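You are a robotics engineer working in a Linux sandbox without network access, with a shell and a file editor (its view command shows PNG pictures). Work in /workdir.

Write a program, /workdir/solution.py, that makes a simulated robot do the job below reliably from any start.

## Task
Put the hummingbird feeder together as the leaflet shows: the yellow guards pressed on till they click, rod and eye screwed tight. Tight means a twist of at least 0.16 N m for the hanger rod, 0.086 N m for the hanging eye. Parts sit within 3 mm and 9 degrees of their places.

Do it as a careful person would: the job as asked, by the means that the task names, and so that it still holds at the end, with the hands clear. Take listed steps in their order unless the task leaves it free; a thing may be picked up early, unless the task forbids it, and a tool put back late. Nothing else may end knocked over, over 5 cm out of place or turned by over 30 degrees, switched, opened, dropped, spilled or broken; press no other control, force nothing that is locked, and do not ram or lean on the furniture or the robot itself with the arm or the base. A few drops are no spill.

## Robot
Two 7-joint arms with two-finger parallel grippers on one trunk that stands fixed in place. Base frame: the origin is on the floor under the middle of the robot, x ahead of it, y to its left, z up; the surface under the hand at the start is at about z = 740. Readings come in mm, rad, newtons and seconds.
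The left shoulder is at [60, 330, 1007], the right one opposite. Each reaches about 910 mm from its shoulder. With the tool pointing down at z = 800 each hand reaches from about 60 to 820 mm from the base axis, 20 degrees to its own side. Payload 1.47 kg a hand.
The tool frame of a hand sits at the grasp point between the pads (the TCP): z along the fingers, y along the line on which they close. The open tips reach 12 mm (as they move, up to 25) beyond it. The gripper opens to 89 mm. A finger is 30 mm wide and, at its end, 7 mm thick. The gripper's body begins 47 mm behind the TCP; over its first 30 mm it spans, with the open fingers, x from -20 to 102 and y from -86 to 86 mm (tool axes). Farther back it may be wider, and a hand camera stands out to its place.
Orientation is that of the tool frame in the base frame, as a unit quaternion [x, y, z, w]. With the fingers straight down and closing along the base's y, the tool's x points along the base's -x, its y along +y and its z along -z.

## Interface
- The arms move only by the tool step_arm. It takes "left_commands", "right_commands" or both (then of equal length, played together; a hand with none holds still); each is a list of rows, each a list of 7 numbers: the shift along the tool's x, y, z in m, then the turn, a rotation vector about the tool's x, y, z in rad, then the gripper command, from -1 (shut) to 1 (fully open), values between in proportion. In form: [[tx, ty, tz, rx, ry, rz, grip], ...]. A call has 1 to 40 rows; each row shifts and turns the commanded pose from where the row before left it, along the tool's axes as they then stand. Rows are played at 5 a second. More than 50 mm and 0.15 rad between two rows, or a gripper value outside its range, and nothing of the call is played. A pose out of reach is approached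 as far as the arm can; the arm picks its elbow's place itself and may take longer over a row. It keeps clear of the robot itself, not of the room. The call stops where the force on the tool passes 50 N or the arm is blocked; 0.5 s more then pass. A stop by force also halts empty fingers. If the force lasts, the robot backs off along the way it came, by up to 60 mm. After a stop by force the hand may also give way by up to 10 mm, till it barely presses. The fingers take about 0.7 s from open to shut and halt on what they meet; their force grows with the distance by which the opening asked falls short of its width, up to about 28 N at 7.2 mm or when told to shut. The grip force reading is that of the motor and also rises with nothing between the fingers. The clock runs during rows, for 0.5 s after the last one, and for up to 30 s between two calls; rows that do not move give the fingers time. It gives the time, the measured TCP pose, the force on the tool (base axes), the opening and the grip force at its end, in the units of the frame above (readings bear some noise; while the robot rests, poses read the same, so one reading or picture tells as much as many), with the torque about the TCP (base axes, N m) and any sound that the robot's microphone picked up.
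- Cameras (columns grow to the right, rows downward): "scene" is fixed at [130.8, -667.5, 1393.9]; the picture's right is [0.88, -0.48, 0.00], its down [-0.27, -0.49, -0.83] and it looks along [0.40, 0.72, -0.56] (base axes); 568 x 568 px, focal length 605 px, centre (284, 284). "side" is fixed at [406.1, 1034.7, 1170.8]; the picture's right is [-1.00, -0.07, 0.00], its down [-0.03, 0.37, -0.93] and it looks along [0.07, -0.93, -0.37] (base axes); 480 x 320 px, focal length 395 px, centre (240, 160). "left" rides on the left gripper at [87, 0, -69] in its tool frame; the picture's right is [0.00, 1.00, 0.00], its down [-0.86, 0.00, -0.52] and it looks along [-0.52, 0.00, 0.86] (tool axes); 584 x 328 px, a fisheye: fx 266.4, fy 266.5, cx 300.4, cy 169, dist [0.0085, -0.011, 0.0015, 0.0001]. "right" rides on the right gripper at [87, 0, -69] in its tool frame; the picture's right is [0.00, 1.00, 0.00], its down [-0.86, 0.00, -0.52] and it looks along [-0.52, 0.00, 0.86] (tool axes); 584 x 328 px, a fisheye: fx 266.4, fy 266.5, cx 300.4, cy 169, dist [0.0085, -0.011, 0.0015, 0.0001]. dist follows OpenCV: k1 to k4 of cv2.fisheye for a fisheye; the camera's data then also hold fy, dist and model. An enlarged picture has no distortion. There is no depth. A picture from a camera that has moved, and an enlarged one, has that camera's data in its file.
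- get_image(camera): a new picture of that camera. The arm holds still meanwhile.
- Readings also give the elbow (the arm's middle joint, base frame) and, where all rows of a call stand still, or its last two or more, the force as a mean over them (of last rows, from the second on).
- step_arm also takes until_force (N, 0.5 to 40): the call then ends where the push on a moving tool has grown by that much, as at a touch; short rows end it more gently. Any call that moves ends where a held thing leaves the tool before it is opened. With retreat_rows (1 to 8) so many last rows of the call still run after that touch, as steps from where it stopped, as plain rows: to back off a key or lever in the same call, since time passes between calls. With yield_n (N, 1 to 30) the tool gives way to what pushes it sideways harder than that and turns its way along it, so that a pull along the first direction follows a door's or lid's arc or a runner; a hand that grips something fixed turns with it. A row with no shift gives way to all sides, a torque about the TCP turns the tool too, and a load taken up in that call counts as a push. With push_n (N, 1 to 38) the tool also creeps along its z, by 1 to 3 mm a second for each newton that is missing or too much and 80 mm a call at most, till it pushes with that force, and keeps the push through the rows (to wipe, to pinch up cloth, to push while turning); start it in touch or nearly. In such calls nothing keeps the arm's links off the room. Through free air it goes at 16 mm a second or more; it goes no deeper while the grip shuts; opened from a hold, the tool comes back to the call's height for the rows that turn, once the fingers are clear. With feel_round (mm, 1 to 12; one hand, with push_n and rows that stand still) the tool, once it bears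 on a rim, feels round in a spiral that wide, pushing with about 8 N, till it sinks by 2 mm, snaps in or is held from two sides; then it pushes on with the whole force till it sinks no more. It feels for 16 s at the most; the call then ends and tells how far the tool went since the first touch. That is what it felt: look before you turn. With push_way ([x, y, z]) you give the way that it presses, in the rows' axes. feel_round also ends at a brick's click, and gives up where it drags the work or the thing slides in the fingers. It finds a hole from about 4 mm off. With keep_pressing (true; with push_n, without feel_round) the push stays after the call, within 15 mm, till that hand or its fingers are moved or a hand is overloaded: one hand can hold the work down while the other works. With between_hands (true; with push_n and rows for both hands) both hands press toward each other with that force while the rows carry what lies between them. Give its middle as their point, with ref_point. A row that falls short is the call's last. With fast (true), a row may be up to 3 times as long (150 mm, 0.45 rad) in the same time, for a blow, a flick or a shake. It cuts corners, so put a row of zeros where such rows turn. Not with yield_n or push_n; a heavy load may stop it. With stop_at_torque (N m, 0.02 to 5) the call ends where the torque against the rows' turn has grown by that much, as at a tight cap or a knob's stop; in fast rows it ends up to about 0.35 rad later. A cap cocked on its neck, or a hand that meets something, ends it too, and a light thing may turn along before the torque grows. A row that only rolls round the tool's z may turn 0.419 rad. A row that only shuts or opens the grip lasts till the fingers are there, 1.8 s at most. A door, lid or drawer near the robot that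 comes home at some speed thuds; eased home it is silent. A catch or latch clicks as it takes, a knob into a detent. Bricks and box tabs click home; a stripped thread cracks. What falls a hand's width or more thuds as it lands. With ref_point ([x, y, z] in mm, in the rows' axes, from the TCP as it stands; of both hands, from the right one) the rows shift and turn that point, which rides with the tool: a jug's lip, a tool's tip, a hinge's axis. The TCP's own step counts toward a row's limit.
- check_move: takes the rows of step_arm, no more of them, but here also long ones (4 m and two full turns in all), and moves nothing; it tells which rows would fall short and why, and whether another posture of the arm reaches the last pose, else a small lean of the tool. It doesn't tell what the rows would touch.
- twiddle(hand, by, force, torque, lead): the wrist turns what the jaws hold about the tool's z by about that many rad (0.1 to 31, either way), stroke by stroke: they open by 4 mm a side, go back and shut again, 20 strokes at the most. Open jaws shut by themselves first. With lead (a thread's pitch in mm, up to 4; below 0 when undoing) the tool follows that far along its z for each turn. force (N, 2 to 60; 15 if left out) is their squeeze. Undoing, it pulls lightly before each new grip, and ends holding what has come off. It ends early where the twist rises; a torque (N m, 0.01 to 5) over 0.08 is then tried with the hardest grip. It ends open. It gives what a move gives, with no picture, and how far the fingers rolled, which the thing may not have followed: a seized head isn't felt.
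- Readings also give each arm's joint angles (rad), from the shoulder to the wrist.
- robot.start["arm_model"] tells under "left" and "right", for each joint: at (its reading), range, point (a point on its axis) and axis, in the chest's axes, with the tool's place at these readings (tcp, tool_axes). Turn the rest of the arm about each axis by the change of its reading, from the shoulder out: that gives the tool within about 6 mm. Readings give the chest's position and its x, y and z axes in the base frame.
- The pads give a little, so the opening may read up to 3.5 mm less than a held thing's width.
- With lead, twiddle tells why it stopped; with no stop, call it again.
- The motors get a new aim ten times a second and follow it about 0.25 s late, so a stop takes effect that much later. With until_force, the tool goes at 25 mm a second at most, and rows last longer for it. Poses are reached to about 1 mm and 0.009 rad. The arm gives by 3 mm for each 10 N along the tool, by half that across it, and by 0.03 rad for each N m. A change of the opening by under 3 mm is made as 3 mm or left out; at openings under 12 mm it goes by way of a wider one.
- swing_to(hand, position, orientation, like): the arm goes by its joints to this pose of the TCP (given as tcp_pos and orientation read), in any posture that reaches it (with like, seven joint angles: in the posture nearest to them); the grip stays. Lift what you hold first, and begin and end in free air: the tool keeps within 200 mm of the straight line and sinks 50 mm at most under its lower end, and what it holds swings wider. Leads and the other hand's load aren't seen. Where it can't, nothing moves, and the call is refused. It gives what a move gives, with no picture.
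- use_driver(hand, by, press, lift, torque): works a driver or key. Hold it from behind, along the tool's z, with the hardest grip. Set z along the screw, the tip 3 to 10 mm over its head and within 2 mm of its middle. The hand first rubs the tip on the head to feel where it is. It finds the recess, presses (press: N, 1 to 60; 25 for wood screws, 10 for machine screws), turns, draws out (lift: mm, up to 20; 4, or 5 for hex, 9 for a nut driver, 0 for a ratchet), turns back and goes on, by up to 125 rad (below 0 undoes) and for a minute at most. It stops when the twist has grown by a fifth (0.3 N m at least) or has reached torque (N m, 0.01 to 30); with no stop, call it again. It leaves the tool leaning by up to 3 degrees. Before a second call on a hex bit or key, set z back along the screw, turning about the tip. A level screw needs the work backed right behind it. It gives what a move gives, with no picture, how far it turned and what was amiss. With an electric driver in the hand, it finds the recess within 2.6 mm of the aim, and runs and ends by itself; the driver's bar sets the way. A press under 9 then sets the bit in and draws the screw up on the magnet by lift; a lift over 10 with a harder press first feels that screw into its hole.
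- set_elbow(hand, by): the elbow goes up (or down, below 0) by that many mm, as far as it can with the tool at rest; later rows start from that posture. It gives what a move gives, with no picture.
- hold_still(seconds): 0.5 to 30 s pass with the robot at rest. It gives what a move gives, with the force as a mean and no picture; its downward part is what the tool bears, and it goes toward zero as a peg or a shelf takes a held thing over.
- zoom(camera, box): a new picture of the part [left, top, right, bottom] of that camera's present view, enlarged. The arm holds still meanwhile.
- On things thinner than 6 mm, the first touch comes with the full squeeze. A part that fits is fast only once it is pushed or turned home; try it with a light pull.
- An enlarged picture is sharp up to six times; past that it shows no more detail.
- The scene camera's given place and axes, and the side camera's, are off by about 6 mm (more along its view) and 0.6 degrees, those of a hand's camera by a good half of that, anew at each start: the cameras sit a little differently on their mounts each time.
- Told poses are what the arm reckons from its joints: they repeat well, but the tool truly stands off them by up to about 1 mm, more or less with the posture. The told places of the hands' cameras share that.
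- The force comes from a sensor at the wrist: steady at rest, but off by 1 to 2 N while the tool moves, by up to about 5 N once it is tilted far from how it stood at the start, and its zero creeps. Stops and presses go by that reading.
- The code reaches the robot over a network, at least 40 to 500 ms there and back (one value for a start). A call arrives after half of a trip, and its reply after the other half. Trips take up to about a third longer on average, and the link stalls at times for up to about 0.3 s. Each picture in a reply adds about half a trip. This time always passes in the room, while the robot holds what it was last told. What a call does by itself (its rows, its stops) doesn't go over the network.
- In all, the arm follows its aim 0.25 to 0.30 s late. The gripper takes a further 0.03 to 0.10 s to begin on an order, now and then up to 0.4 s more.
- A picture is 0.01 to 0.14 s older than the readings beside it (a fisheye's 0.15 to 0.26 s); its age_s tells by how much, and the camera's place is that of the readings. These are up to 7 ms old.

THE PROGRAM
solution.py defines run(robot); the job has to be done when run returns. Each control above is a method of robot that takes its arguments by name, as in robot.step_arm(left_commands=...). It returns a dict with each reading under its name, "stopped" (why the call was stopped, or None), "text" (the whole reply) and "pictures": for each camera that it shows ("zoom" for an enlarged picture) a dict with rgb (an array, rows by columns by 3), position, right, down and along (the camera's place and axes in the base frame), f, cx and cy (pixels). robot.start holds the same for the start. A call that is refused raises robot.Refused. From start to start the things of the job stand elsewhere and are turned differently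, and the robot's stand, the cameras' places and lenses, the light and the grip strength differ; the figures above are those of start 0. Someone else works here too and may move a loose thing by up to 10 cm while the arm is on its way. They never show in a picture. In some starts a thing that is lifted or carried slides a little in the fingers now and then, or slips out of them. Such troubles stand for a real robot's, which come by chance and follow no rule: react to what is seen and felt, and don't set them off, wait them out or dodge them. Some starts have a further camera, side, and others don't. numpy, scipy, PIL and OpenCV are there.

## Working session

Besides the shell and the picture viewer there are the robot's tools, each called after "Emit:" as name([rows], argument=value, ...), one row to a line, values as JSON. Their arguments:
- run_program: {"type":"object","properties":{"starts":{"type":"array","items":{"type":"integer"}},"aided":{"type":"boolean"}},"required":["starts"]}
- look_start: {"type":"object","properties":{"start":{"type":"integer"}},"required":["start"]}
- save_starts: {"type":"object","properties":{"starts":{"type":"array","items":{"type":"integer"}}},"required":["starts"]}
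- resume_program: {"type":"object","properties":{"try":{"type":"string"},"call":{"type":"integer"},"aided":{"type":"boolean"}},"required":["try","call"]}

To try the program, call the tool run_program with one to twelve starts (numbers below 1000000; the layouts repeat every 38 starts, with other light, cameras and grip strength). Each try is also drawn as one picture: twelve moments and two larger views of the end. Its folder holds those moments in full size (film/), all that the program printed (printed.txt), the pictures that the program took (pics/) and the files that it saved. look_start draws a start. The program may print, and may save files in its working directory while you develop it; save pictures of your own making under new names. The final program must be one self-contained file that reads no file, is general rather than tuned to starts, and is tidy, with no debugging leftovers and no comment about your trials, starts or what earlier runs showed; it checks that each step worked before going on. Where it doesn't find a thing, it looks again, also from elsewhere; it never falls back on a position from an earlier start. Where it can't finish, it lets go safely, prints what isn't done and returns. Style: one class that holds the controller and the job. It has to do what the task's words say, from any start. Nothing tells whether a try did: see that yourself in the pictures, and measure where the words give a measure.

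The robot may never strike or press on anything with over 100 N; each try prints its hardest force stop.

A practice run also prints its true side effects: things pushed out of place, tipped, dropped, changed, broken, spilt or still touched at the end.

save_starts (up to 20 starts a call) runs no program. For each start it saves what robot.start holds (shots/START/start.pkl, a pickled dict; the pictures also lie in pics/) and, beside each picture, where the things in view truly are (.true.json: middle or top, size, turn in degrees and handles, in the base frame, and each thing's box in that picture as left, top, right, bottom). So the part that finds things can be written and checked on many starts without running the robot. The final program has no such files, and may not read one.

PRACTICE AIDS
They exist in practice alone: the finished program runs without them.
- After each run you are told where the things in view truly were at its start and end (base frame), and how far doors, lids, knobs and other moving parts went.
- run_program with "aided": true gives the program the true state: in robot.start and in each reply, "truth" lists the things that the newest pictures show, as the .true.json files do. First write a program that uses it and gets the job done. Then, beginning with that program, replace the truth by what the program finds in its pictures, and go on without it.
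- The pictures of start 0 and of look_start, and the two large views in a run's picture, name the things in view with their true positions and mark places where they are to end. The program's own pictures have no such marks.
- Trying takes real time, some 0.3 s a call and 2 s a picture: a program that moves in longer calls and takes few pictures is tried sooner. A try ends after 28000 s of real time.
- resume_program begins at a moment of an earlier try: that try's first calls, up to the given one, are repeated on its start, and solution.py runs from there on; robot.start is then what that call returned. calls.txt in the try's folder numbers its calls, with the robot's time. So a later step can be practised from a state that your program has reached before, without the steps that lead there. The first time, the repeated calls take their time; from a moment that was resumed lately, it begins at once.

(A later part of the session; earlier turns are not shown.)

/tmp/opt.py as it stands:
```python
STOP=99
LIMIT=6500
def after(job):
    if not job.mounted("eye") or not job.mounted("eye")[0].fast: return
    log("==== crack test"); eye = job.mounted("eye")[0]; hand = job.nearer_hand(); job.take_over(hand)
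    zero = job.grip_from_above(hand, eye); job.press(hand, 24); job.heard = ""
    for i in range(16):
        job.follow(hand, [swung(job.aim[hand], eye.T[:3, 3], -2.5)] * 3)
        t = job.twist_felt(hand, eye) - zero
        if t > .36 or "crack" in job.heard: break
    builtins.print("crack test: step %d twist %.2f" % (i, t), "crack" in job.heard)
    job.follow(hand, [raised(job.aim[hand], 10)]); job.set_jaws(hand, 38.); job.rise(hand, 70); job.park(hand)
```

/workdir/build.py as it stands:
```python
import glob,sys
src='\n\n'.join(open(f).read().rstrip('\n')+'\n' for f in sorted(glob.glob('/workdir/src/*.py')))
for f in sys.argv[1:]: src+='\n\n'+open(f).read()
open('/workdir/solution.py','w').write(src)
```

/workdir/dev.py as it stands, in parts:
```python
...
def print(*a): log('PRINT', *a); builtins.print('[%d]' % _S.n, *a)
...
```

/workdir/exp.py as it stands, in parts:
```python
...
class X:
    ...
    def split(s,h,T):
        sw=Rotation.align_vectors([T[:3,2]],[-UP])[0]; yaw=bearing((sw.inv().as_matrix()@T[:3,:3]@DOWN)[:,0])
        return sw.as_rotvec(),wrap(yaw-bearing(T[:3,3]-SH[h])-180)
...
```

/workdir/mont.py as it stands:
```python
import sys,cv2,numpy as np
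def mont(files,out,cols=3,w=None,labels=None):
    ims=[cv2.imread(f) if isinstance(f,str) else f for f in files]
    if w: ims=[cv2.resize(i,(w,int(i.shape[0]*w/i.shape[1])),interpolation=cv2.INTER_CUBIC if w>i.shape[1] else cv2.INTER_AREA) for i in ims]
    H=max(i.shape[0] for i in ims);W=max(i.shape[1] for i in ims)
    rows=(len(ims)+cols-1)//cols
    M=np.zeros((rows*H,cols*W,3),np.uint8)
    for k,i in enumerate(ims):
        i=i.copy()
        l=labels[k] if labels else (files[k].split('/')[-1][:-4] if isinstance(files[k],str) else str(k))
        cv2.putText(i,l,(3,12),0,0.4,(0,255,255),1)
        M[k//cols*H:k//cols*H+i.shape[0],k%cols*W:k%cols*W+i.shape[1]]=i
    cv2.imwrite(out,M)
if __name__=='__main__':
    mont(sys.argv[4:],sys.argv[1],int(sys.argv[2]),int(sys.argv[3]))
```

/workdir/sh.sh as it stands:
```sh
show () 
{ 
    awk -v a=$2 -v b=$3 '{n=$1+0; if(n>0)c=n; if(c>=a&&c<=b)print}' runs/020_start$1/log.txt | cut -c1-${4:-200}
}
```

```bash
cd /workdir && for s in 25 12; do echo "== $s"; sed -n '/> tighten_rod/,/====/p' runs/020_start$s/log.txt | sed -n '/until_force/,$p' | sed 's/^ *//; s/ q[-0-9/]* r[0-9]*//; s/ t[0-9]* n/ n/' | awk '/^twist [-0-9]/{printf "   tw %s", $2; next}{printf "\n%s", $0}' | cut -c1-130 | head -32; done; for s in 0 1 5 6 9 12 23 25 32 34 36; do echo -n "$s: "; sed -n '/step 21/,$p' runs/020_start$s/log.txt | python3 -c "
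import sys,re
o=[]
for l in sys.stdin:
    if '> tighten_' in l or 'crack test' in l: o.append(l.split()[1][-3:].upper())
    r=re.search(r'rod \[[^]]*\] y(\S+)',l); b=re.search(r'basin \[[^]]*\] y(\S+)',l)
    if r and b:
        v='%.0f'%((float(r[1])-float(b[1])+180)%360-180)
        if not o or o[-1]!=v: o.append(v)
i=o.index('ROD'); print(' '.join(o[max(0,i-1):]))"; done
```

```text
== 25

719 R n8 {'until_force': 5.0} [547.5 -10.   85.5] e [ 0.5  0.3 -0.4] y-37 F [-1.4  2.   1.2] Mz -0.01 w 35.2 
720 L n1  [380.  440.7 248. ] e [ 0.   0.7 -2. ] y0 F [ 0.5 -0.2  0.4] Mz 0.01 w 0.0 
721 L n15  [543.3  49.4 140. ] e [ 0.2  0.2 -0.3] y85 F [ 0.1 -0.6  0.7] Mz 0.02 w 0.0 
722 L n6  [544.   49.3  71.4] e [ 0.9  0.1 -0.9] y85 F [-0.2 -0.1  0.5] Mz 0.01 w 0.0 
723 L n2  [544.   49.3  71.9] e [ 0.9  0.1 -0.4] y85 F [-0.2 -0.1  0.6] Mz 0.01 w 0.0 
724 L n4  [544.   49.4  68.8] e [ 0.9  0.2 -0.5] y85 F [ 0.  -0.2  0.6] Mz 0.01 w 0.0 
725 L n4  [544.1  49.1  68.5] e [ 0.9 -0.1  2.2] y85 F [-0.4  0.2  5.2] Mz -0.01 w 0.0 
726 L n4  [544.2  49.   68.5] e [ 1.1 -0.3  5.2] y85 F [-1.7  0.8  8.8] Mz -0.03 w 0.0 
727 L n4  [544.4  49.   68.4] e [ 1.6 -0.4  8.1] y85 F [-4.2  2.1 14.2] Mz -0.04 w 0.0 
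728 R n3  [547.6 -10.1  85.9] e [ 0.6  0.2 -0. ] y-37 F [-1.4  2.1  0.9] Mz 0.0 w 35.2    tw 0.010
729 R n1  [547.6  -9.9  86. ] e [0.6 0.4 0.1] y-37 F [-0.6  2.6  0.9] Mz -0.04 w 23.7 
> twist_tight right rod@[539.  -4.  56.] 0.010300147170762405
730 R n3  [547.  -10.7  86. ] e [0.6 0.3 0.1] y-42 F [-0.7  2.2  1. ] Mz -0.04 w 23.7    tw -0.026
731 R n3  [546.5 -10.9  85.8] e [ 0.8  0.8 -0.1] y-47 F [0.4 3.  1. ] Mz 0.01 w 23.7    tw 0.036
732 R n3  [546.2 -12.5  85.9] e [ 1.2 -0.2 -0. ] y-52 F [0.6 2.7 0.9] Mz 0.0 w 23.7    tw 0.026
733 R n3  [545.5 -13.5  86.1] e [ 1.2 -0.7  0.2] y-57 F [-0.3  0.6  1.5] Mz -0.01 w 23.7    tw -0.009
734 R n3  [543.5 -13.7  86. ] e [-0.  -0.4  0.1] y-62 F [-2.9 -0.2  1.8] Mz 0.04 w 23.7    tw 0.011
735 R n3  [541.8 -13.7  86.4] e [-0.9 -0.   0.5] y-67 F [-5.1 -1.7  3.4] Mz 0.1 w 23.7    tw 0.045
736 R n3  [540.5 -13.8  86.5] e [-1.3  0.2  0.6] y-72 F [-6.  -2.1  4.6] Mz 0.16 w 23.7    tw 0.097
737 R n3  [538.7 -13.5  85.9] e [-2.3  0.8 -0. ] y-76 F [-6.6 -0.3  4. ] Mz 0.15 w 23.7    tw 0.088
738 R n3  [537.6 -12.7  86.1] e [-2.5  1.7  0.2] y-81 F [-6.   0.4  2.4] Mz 0.13 w 23.7    tw 0.077
739 R n1  [537.6 -12.7  86.1] e [-2.5  1.7  0. ] y-81 F [-6.4  0.2  2.4] Mz 0.1 w 23.7 
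740 R n1  [537.3 -12.6  86.3] e [-2.8  1.8  0.2] y-81 F [-1.8  1.6  1.1] Mz -0.17 w 37.5 
741 R n2  [537.2 -12.7  86.1] e [-2.9  1.7  0. ] y-81 F [-1.8  2.   1.4] Mz -0.17 w 37.5    tw -0.188
742 L n8  [543.6  49.7 140. ] e [ 0.5  0.5 -0.3] y85 F [-0.1 -0.3  0.7] Mz 0.02 w 0.0 
743 L n15  [379.6 441.1 248.6] e [-0.4  1.1 -1.4] y0 F [ 0.3 -0.1  0.4] Mz 0.0 w 0.0 
744 R n6  [541.  -14.4 196. ] e [ 0.9  0.  -0.1] y-81 F [-2.   2.3  1.2] Mz -0.19 w 37.5 
==== step 22 add ('moat', 1) call 744 cpu 87 real 3343
== 12

645 L n8 {'until_force': 5.0} [574.2  30.8  85.8] e [ 0.5 -0.  -0.1] y77 F [ 1.8 -2.9  1.9] Mz -0.15 w 35.5 
646 R n1  [ 381.8 -440.9  249.6] e [ 1.8 -0.9 -0.4] y0 F [-0.1  0.2  0.2] Mz -0.01 w 0.0 
647 R n19  [550.5 -26.  140.4] e [0.1 0.7 0.1] y-112 F [0.1 0.4 0.2] Mz -0.01 w 0.0 
648 R n6  [550.3 -27.   71.9] e [-0.1 -0.3 -0.4] y-112 F [0.1 0.  0.1] Mz 0.01 w 0.0 
649 R n2  [550.2 -27.   72.1] e [-0.2 -0.3 -0.2] y-112 F [0.1 0.2 0.2] Mz 0.0 w 0.0 
650 R n4  [550.4 -27.   69.5] e [ 0.  -0.3  0.2] y-112 F [0.3 0.2 0. ] Mz 0.01 w 0.0 
651 R n4  [551.  -26.6  68.8] e [0.6 0.  2.5] y-112 F [-1.1 -0.9  3.5] Mz 0.0 w 0.0 
652 R n4  [551.  -26.6  68.8] e [0.8 0.3 5.5] y-112 F [-1.4 -0.5  7.4] Mz 0.03 w 0.0 
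653 R n4  [551.2 -26.6  68.7] e [1.3 0.4 8.4] y-112 F [-3.6 -1.6 12.4] Mz 0.05 w 0.0 
654 R n4  [551.2 -26.6  68.7] e [2.1 0.7 9.7] y-112 F [-2.5 -1.1 14.3] Mz 0.04 w 0.0 
655 L n3  [573.9  30.9  86.3] e [0.2 0.1 0.4] y77 F [ 1.7 -2.9  1.8] Mz -0.14 w 35.5    tw -0.165
656 L n1  [574.1  30.7  86.4] e [ 0.4 -0.1  0.5] y77 F [ 2.5 -3.1  1.8] Mz -0.12 w 24.2 
> twist_tight left rod@[571.  21.  56.] -0.16483200936888542
657 L n3  [575.1  30.3  86.3] e [ 0.5 -0.3  0.4] y72 F [ 3.7 -3.4  1.7] Mz 0.07 w 24.2    tw 0.021
658 L n3  [575.3  30.   86.3] e [ 0.4 -0.5  0.4] y71 F [ 3.  -3.2  1.7] Mz 0.07 w 24.2    tw 0.030
659 L n3  [575.3  30.2  86.3] e [ 0.2 -0.2  0.4] y69 F [ 2.9 -2.9  1.5] Mz 0.08 w 24.2    tw 0.040
660 L n3  [575.5  30.2  86.3] e [ 0.2 -0.1  0.4] y68 F [ 2.6 -2.9  1.6] Mz 0.06 w 24.2    tw 0.023
661 L n3  [576.4  30.3  86.4] e [0.9 0.1 0.5] y67 F [ 3.2 -2.7  1.6] Mz 0.03 w 24.2    tw -0.014
662 L n3  [576.9  30.2  86.4] e [0.9 0.2 0.5] y64 F [ 3.4 -2.4  1.6] Mz 0.02 w 24.2    tw -0.026
663 L n3  [577.7  30.3  86.5] e [1.2 0.5 0.6] y61 F [ 3.6 -1.6  1.6] Mz 0.01 w 23.8    tw -0.035
664 L n3  [578.3  30.6  86.5] e [1.3 1.1 0.6] y58 F [ 3.8 -1.2  1.8] Mz 0.04 w 23.8    tw -0.007
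665 L n3  [579.2  30.6  86.6] e [1.8 1.4 0.7] y55 F [ 3.8 -0.5  2. ] Mz 0.02 w 23.8    tw -0.022
666 L n3  [579.5  30.4  86.7] e [1.7 1.5 0.8] y52 F [ 5.8 -1.8  1.4] Mz 0.06 w 24.2    tw -0.012
667 L n3  [580.1  30.1  87.1] e [1.9 1.5 1.2] y50 F [ 5.8 -0.9  1.7] Mz 0.09 w 24.2    tw 0.027
668 L n3  [580.3  29.8  87.2] e [1.9 1.4 1.3] y48 F [ 5.5 -0.6  1.5] Mz 0.18 w 23.8    tw 0.124
669 L n1  [580.3  29.7  87.3] e [1.9 1.3 0.1] y48 F [ 5.4 -0.5  0.4] Mz 0.12 w 23.8 
670 L n1  [580.   29.8  87.4] e [1.6 1.4 0.2] y48 F [ 1.7 -1.8  1.2] Mz -0.14 w 38.2 
671 L n2  [580.1  29.8  87.3] e [1.7 1.4 0.1] y48 F [ 1.3 -2.   1.4] Mz -0.16 w 38.2    tw -0.189
672 R n8  [550.2 -26.4 140.4] e [-0.2  0.3  0.1] y-112 F [0.1 0.3 0.1] Mz -0.01 w 0.0 
673 R n19  [ 381.7 -441.3  249.8] e [ 1.7 -1.3 -0.2] y0 F [-0.3  0.   0.2] Mz -0.01 w 0.0 
674 L n6  [579.   29.3 197.9] e [0.6 0.9 0.7] y48 F [ 1.  -2.1  1.3] Mz -0.12 w 38.2 
0: -50 ROD 51 -1 -176 ROD 73 59
1: 16 ROD -134 ROD -137 -146 EYE -146 ACK
5: -113 ROD 13 7 6 EYE 6 ACK
6: -47 ROD -169 -172 -171 EYE -172 -173 ACK -173
9: 14 ROD -59 -65 EYE ACK
12: -159 ROD -178 -180 EYE 179 178 179 ACK 179
23: -75 ROD 134 ROD 131 122 123 122 EYE 122 123 ACK 123
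25: 96 ROD 15 4 EYE 4 ACK 4
32: -146 ROD 4 -4 -3 -4 -3 -4 EYE -4 -3 -4 ACK -4
34: 84 ROD -125 -139 -140
36: -117 ROD -128 -131 -132 EYE -133 -138 ACK -138
```

```bash
cd /workdir && ls runs/020_start0/film; grep -ho "heard[^;]*" runs/020_start*/log.txt | sed 's/[0-9.]\+/N/g' | cut -c1-60 | sort | uniq -c; python3 -c "
from PIL import Image; import glob
for f in sorted(glob.glob('runs/020_start0/film/*')): print(f, Image.open(f).size if f.endswith('png') or f.endswith('jpg') else '')" | tail -5
```

```text
00_0s.png
01_38s.png
02_91s.png
03_130s.png
04_213s.png
05_295s.png
06_455s.png
07_663s.png
08_824s.png
09_963s.png
10_1186s.png
11_1331s.png
     40 heard: snap
      4 heard: snap stops so far: N, the hardest at N N
      1 heard: thud stopped in row N (right hand): the held thing le
runs/020_start0/film/07_663s.png (640, 400)
runs/020_start0/film/08_824s.png (640, 400)
runs/020_start0/film/09_963s.png (640, 400)
runs/020_start0/film/10_1186s.png (640, 400)
runs/020_start0/film/11_1331s.png (640, 400)
```

```bash
cd /workdir && python3 mont.py v/a.png 3 520 runs/020_start0/film/10_1186s.png runs/020_start0/film/11_1331s.png runs/020_start0/f0703_feeder.jpg runs/020_start0/f0811_feeder.jpg $(ls runs/020_start36/f0*_feeder.jpg | awk -F'f0' '$2+0>700 && $2+0<760' | tail -3 | head -2); grep -n "tighten_rod" -A12 runs/020_start36/log.txt | cut -c1-140 | head -14
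```

```text
871: > tighten_rod right rod@[546.   2.  56.]
872-  749 R t1047 n4  [546.8   2.9 237.1] e [ 0.9 -0.3 -0.2] y148 q52/-22/-120 r2608 F [0.9 0.  0.2] Mz 0.0 w 37.6 
873-  > look_at_feeder right 20
874-   750 R t1053 n25  [436.7 -59.7 231.2] e [ 0.4 -0.6 -0.1] y0 q64/-21/72 r2612 F [ 0.6 -0.3 -0. ] Mz 0.0 w 37.6 
875-   751 fit feeder [544.64   1.81  -0.  ] d [-1.26  0.2  -0.  ] yaw 26.4 (-17.0) lean 0.0 share 0.49 cover [546.0, 3.0] y26.0 t0 z[36. 60
876-  752 R t1064 n1  [436.8 -59.7 231.2] e [ 0.5 -0.6 -0.1] y0 q64/-21/72 r2630 F [ 0.7 -0.2  0. ] Mz 0.0 w 34.4 
877-  753 R t1068 n18  [553.6  -5.  155.5] e [ 0.2 -1.  -0.4] y-34 q41/-28/43 r2635 F [0.6 0.7 0.1] Mz 0.05 w 34.4 
878-  754 fit feeder [544.85   2.35  -0.  ] d [0.21 0.54 0.  ] yaw 26.4 (+0.0) lean 0.0 share 0.52 cover [546.0, 3.0] y26.0 t0 z[36. 60.] | 
879-  755 R t1070 n4  [554.2  -4.2 125.6] e [ 0.6 -0.7 -0.3] y-34 q41/-28/42 r2638 F [0.3 0.5 0.6] Mz 0.05 w 34.4 
880-  756 R t1072 n8 {'until_force': 5.0} [554.2  -4.7  84.9] e [ 0.6 -1.2 -1. ] y-34 q42/-29/39 r2640 F [0.3 0.7 0.6] Mz 0.06 w 34.4 
881-  757 L t1073 n1  [380.  440.  249.8] e [-0.1  0.2  0.2] y0 q23/-34/-1 r2641 F [-0.3  0.4 -0.4] Mz 0.02 w 0.0 
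882-  758 L t1077 n14  [562.   52.  140.3] e [ 0.4 -0.2 -0. ] y71 q36/-21/65 r2644 F [-0.2  0.5 -0.5] Mz 0.09 w 0.0 
883-  759 L t1078 n6  [562.   52.4  72.4] e [0.4 0.2 0.1] y71 q35/-18/60 r2647 F [-0.2  0.5 -0.5] Mz 0.1 w 0.0 
```

View /workdir/v/a.png

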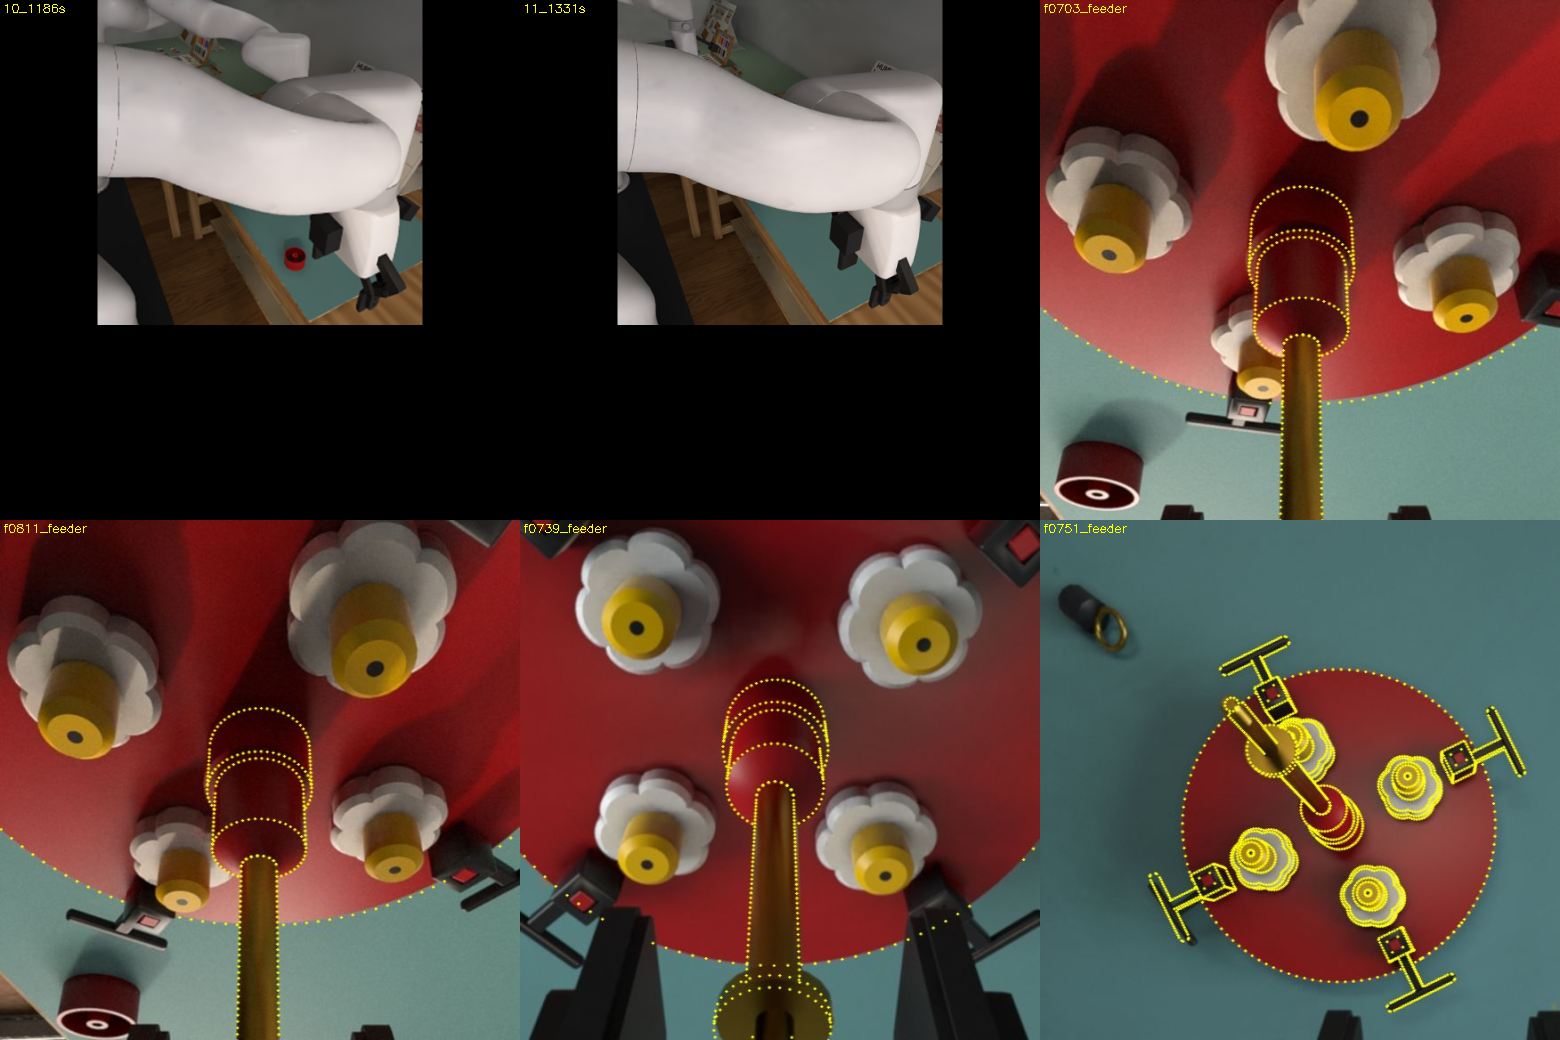

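```bash
cd /workdir && fmt(){ sed 's/^ *//; s/ q[-0-9/]* r[0-9]*//; s/ t[0-9]* n/ n/' | awk '/^twist [-0-9]/{printf "   tw %s", $2; next}{printf "\n%s", $0}' | cut -c1-130; }; declare -f fmt >> sh.sh; sed -n '/> tighten_rod/,/====/p' runs/020_start36/log.txt | sed -n '/^ *76[3-9]/,$p' | fmt | head -13; echo; for s in 1 5 6 9 12 23 25 32 36; do echo -n "$s crack: "; sed -n '/crack test/,$p' runs/020_start$s/log.txt | grep -o "twist -\?[0-9.]*" | awk '{if(NR==1)z=$2; printf "%.0f ", 100*($2-z)}'; echo; done; sed -n '/crack test/,$p' runs/020_start36/log.txt | fmt | tail -26 | head -21
```

```text
763 L n4  [562.2  52.1  68.6] e [ 0.9 -0.3  5.3] y71 F [-3.   1.2  7.7] Mz 0.07 w 0.0 
764 L n4  [562.3  52.1  68.5] e [ 1.5 -0.4  8.2] y71 F [-3.8  2.3 12.2] Mz 0.06 w 0.0 
765 L n4  [562.3  52.1  68.5] e [ 2.2 -0.8  9.3] y71 F [-2.1  1.4 12.9] Mz 0.06 w 0.0 
766 L n4  [562.4  52.1  68.5] e [ 2.7 -1.  10.3] y71 F [-2.7  1.7 14.5] Mz 0.06 w 0.0 
767 R n3  [553.5  -4.5  85.6] e [-0.1 -1.  -0.3] y-34 F [0.4 0.5 0.4] Mz 0.04 w 34.4    tw 0.047
768 R n1  [554.5  -2.8  85.9] e [ 0.9  0.7 -0. ] y-34 F [ 3.2  3.  -0. ] Mz -0.03 w 23.6 
> twist_tight right rod@[545.   2.  56.] 0.04701419295413827
769 R n3  [554.1  -3.7  86. ] e [1.  0.5 0.1] y-39 F [2.4 2.6 0.5] Mz 0.08 w 23.6    tw 0.119
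770 R n3  [552.8  -4.1  85.8] e [ 0.3  0.8 -0.1] y-44 F [2.5 3.3 0.7] Mz 0.25 w 23.6    tw 0.292
771 R n3  [552.3  -4.2  85.9] e [-0.   0.8 -0. ] y-45 F [1.  3.4 0.5] Mz 0.27 w 23.6    tw 0.302
772 R n1  [552.1  -4.1  85.9] e [-0.2  0.9  0. ] y-45 F [0.6 3.3 0.5] Mz 0.24 w 23.6 
773 R n1  [552.9  -6.   86.2] e [ 0.6 -1.   0.3] y-45 F [0.4 1.4 0.3] Mz 0.05 w 38.4 

1 crack: 0 17 15 19 18 20 21 21 24 27 28 30 29 33 32 32 34 
5 crack: 0 11 12 19 19 20 24 25 26 26 30 28 29 30 32 32 35 
6 crack: 0 17 19 20 22 22 25 21 27 29 27 28 31 30 32 33 36 
9 crack: 0 17 17 18 20 24 23 26 27 28 28 29 31 34 34 39 
12 crack: 0 16 16 20 19 21 23 24 26 28 29 30 31 31 34 41 
23 crack: 0 8 15 18 17 18 21 22 24 25 23 30 28 31 34 34 33 
25 crack: 0 10 11 14 15 16 17 19 20 20 21 25 25 27 30 28 30 
32 crack: 0 9 11 12 15 18 20 20 23 25 25 24 26 27 30 30 32 
36 crack: 0 12 14 16 17 17 20 23 21 24 24 26 27 31 31 30 30 
1026 R n4  [553.2  -0.  226.2] e [ 0.4 -0.   8.2] y19 F [-1.2 -1.3 12.5] Mz -0.01 w 4.0 
1027 R n4  [553.4   0.1 226.1] e [ 0.9  0.3 11.1] y19 F [-2.3 -1.9 16.5] Mz -0.01 w 4.0 
1028 R n4  [553.4   0.2 226.1] e [ 1.4  0.7 14.1] y19 F [-2.3 -2.2 19.6] Mz -0.01 w 4.0 
1029 R n4  [553.4   0.2 226. ] e [ 2.   1.  16.3] y19 F [-1.8 -2.1 21.7] Mz -0.01 w 4.0 
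1030 R n4  [553.5   0.3 226. ] e [ 2.5  1.5 17.6] y19 F [-2.  -2.3 23. ] Mz 0.0 w 4.0 
1031 R n3  [553.5   0.4 225.9] e [ 2.6  1.5 17.5] y16 F [-2.4 -2.5 22.7] Mz 0.13 w 4.0    tw 0.129
1032 R n3  [553.3   0.4 225.9] e [ 2.4  1.4 17.5] y14 F [-0.2 -1.4 22.3] Mz 0.15 w 4.0    tw 0.149
1033 R n3  [553.3   0.5 225.8] e [ 2.5  1.4 17.4] y11 F [-0.2 -1.8 22.6] Mz 0.17 w 4.0    tw 0.169
1034 R n3  [553.3   0.5 225.8] e [ 2.5  1.3 17.4] y9 F [ 0.1 -1.4 22.5] Mz 0.18 w 4.0    tw 0.179
1035 R n3  [553.5   0.7 225.8] e [ 2.8  1.4 17.4] y6 F [-2.  -2.4 22.9] Mz 0.18 w 4.0    tw 0.180
1036 R n3  [553.6   0.9 225.8] e [ 2.9  1.6 17.4] y4 F [-1.5 -2.1 22.5] Mz 0.21 w 4.0    tw 0.210
1037 R n3  [553.5   0.9 225.8] e [ 2.8  1.5 17.4] y1 F [ 0.1 -1.3 22.5] Mz 0.24 w 4.0    tw 0.239
1038 R n3  [553.7   1.  225.9] e [ 3.   1.5 17.5] y-1 F [ 0.2 -1.8 22.4] Mz 0.22 w 4.4    tw 0.218
1039 R n3  [553.7   1.1 225.9] e [ 3.1  1.5 17.5] y-4 F [ 0.1 -1.9 22.4] Mz 0.25 w 4.4    tw 0.248
1040 R n3  [553.8   1.2 225.9] e [ 3.2  1.5 17.5] y-6 F [-0.  -2.  22.5] Mz 0.25 w 4.4    tw 0.248
1041 R n3  [553.8   1.3 225.9] e [ 3.2  1.5 17.5] y-9 F [-0.4 -1.8 22.7] Mz 0.27 w 4.4    tw 0.269
1042 R n3  [553.9   1.4 225.9] e [ 3.3  1.5 17.5] y-11 F [-0.6 -1.8 22.9] Mz 0.28 w 4.4    tw 0.279
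1043 R n3  [553.8   1.5 225.8] e [ 3.2  1.5 17.4] y-14 F [-0.6 -2.2 23.1] Mz 0.32 w 4.4    tw 0.319
1044 R n3  [553.8   1.5 225.8] e [ 3.2  1.4 17.4] y-16 F [-0.7 -2.  23.3] Mz 0.32 w 4.4    tw 0.319
1045 R n3  [553.8   1.7 226. ] e [ 3.2  1.5 17.6] y-19 F [-0.4 -2.  23.1] Mz 0.31 w 4.4    tw 0.309
1046 R n3  [553.8   1.8 226. ] e [ 3.2  1.5 17.6] y-21 F [-0.3 -2.  22.9] Mz 0.31 w 4.4    tw 0.309
```

```bash
cd /workdir && . ./sh.sh
sed -n '/step 23/,/PRINT/p' runs/020_start34/log.txt | grep -v "^ *[0-9]* [LR] t.*n[1-4]  " | sed 's/^ *//; s/ q[-0-9/]* r[0-9]*//; s/ t[0-9]* n/ n/; s/ | .*//' | cut -c1-170 | tail -32
```

```text
==== step 23 screw_on ('eye',) call 833 cpu 114 real 4658
> pick plan(left eye cost 3.4 yaw -105 pitch -0 h0 -> [516. -66. 222.] yaw 64 pitch 0)
834 R n10  [ 382.  -440.1  249.4] e [ 2.  -0.1 -0.6] y0 F [-0.1  0.7  0.5] Mz 0.0 w 62.4 
836 L n16  [492.6 212.5 113.5] e [-0.8  0.6 -3.3] y-105 F [ 0.6  0.1 -0.8] Mz 0.01 w 20.1 
> scan left
840 fit eye [493.38 212.02   0.11] d [-0.    0.07 -0.  ] yaw 74.8 (+0.0) lean 0.0 share 0.92 
841 L n5  [493.  212.5  73.1] e [-0.4  0.5 -0.1] y-105 F [ 0.5  0.  -0.8] Mz 0.01 w 20.1 
842 L n6 {'until_force': 5.0} [493.2 212.6  46.5] e [-0.2  0.6 -0.3] y-105 F [ 0.6  0.2 -0.8] Mz 0.01 w 20.1 
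844 fit load [493.62 212.4   31.61] d [0.65 0.27 0.  ] yaw 74.7 (-0.1) lean 0.0 share 1.00 
> put_on left .
846 L n29  [508.3 -79.9 244.6] e [-1.9  0.  -0.3] y64 F [ 0.5  0.  -1. ] Mz 0.01 w 4.1 
849 fit load [511.49 -80.22 233.2 ] d [ 1.02 -0.51  3.09] yaw -116.1 (-0.2) lean 9.1 share 0.69 basin [515.0, -66.0] y156.0 t0 z[ 0. 68.]
850 fit feeder [515.03 -66.71   0.  ] d [-1.32 -0.53 -0.  ] yaw 3.9 (+0.0) lean 0.0 share 0.74 basin [515.0, -66.0] y156.0 t0 z[ 0. 68.]
855 L n6 {'until_force': 4.0} [515.4 -65.4 232.3] e [ 0.7 -0.2 10.8] y64 F [ 0.6  0.1 -0.6] Mz -0.01 w 4.1 stopped in row 4 (left hand): the force on the tool changed by 
858 fit load [508.77 -81.31 225.72] d [ 0.12 -1.21 -6.52] yaw -116.1 (-0.2) lean 11.8 share 0.80 basin [515.0, -66.0] y156.0 t0 z[ 0. 68.]
859 fit feeder [515.43 -66.55   0.  ] d [ 0.39  0.16 -0.  ] yaw 3.9 (+0.0) lean 0.0 share 0.67 basin [515.0, -66.0] y156.0 t0 z[ 0. 68.]
864 L n6 {'until_force': 4.0} [513.9 -66.9 231.7] e [ 0.5 -0.1  3.2] y64 F [ 0.3  0.  -0.3] Mz 0.01 w 4.1 stopped in row 6 (left hand): the force on the tool changed by a
866 L n29 {'stop_at_torque': 0.06} [516.7 -67.9 231.5] e [-0.2  0.   3.9] y-166 F [-1.2  0.9  3.8] Mz 0.01 w 4.1 
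> screw_down left eye@[515. -67. 176.]
869 L n8  [516.2 -68.3 231.7] e [-0.7 -0.4  1.1] y14 F [ 0.9 -0.1 -1. ] Mz 0.0 w 38.1 
871 fit feeder [516.3  -66.44   0.  ] d [0.87 0.11 0.  ] yaw 3.9 (-0.0) lean 0.0 share 0.69 basin [516.0, -66.0] y156.0 t0 z[ 0. 68.]
twist 0.000
879 fit feeder [516.09 -66.61   0.  ] d [-0.21 -0.17 -0.  ] yaw 3.9 (-0.0) lean 0.0 share 0.62 basin [516.0, -66.0] y156.0 t0 z[ 0. 68.]
twist -0.010
883 L n6  [515.4 -67.  226.5] e [-0.7 -0.4  0.1] y-46 F [ 0.7 -0.1 -0.9] Mz 0.0 w 38.1 
885 fit feeder [516.24 -66.82   0.  ] d [ 0.15 -0.21 -0.  ] yaw 3.9 (-0.0) lean 0.0 share 0.61 basin [516.0, -66.0] y156.0 t0 z[ 0. 68.]
twist 0.000
PRINT Setback: the fingers did not close on the eye.
```

```bash
cd /workdir && wc -l src/*.py && cat sh.sh mk.sh
```

```text
    9 src/00_head.py
  197 src/10_geom.py
   95 src/15_parts.py
  160 src/20_cam.py
  105 src/30_find.py
  137 src/40_hand.py
 1061 src/50_job.py
 1764 total
show () 
{ 
    awk -v a=$2 -v b=$3 '{n=$1+0; if(n>0)c=n; if(c>=a&&c<=b)print}' runs/020_start$1/log.txt | cut -c1-${4:-200}
}
fmt () 
{ 
    sed 's/^ *//; s/ q[-0-9/]* r[0-9]*//; s/ t[0-9]* n/ n/' | awk '/^twist [-0-9]/{printf "   tw %s", $2; next}{printf "\n%s", $0}' | cut -c1-130
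}
#!/bin/bash
# usage: mk.sh 'python statements'
cd /workdir; echo "$1" > /tmp/opt.py; python3 build.py dev.py /tmp/opt.py; python3 -m py_compile solution.py && echo built
```

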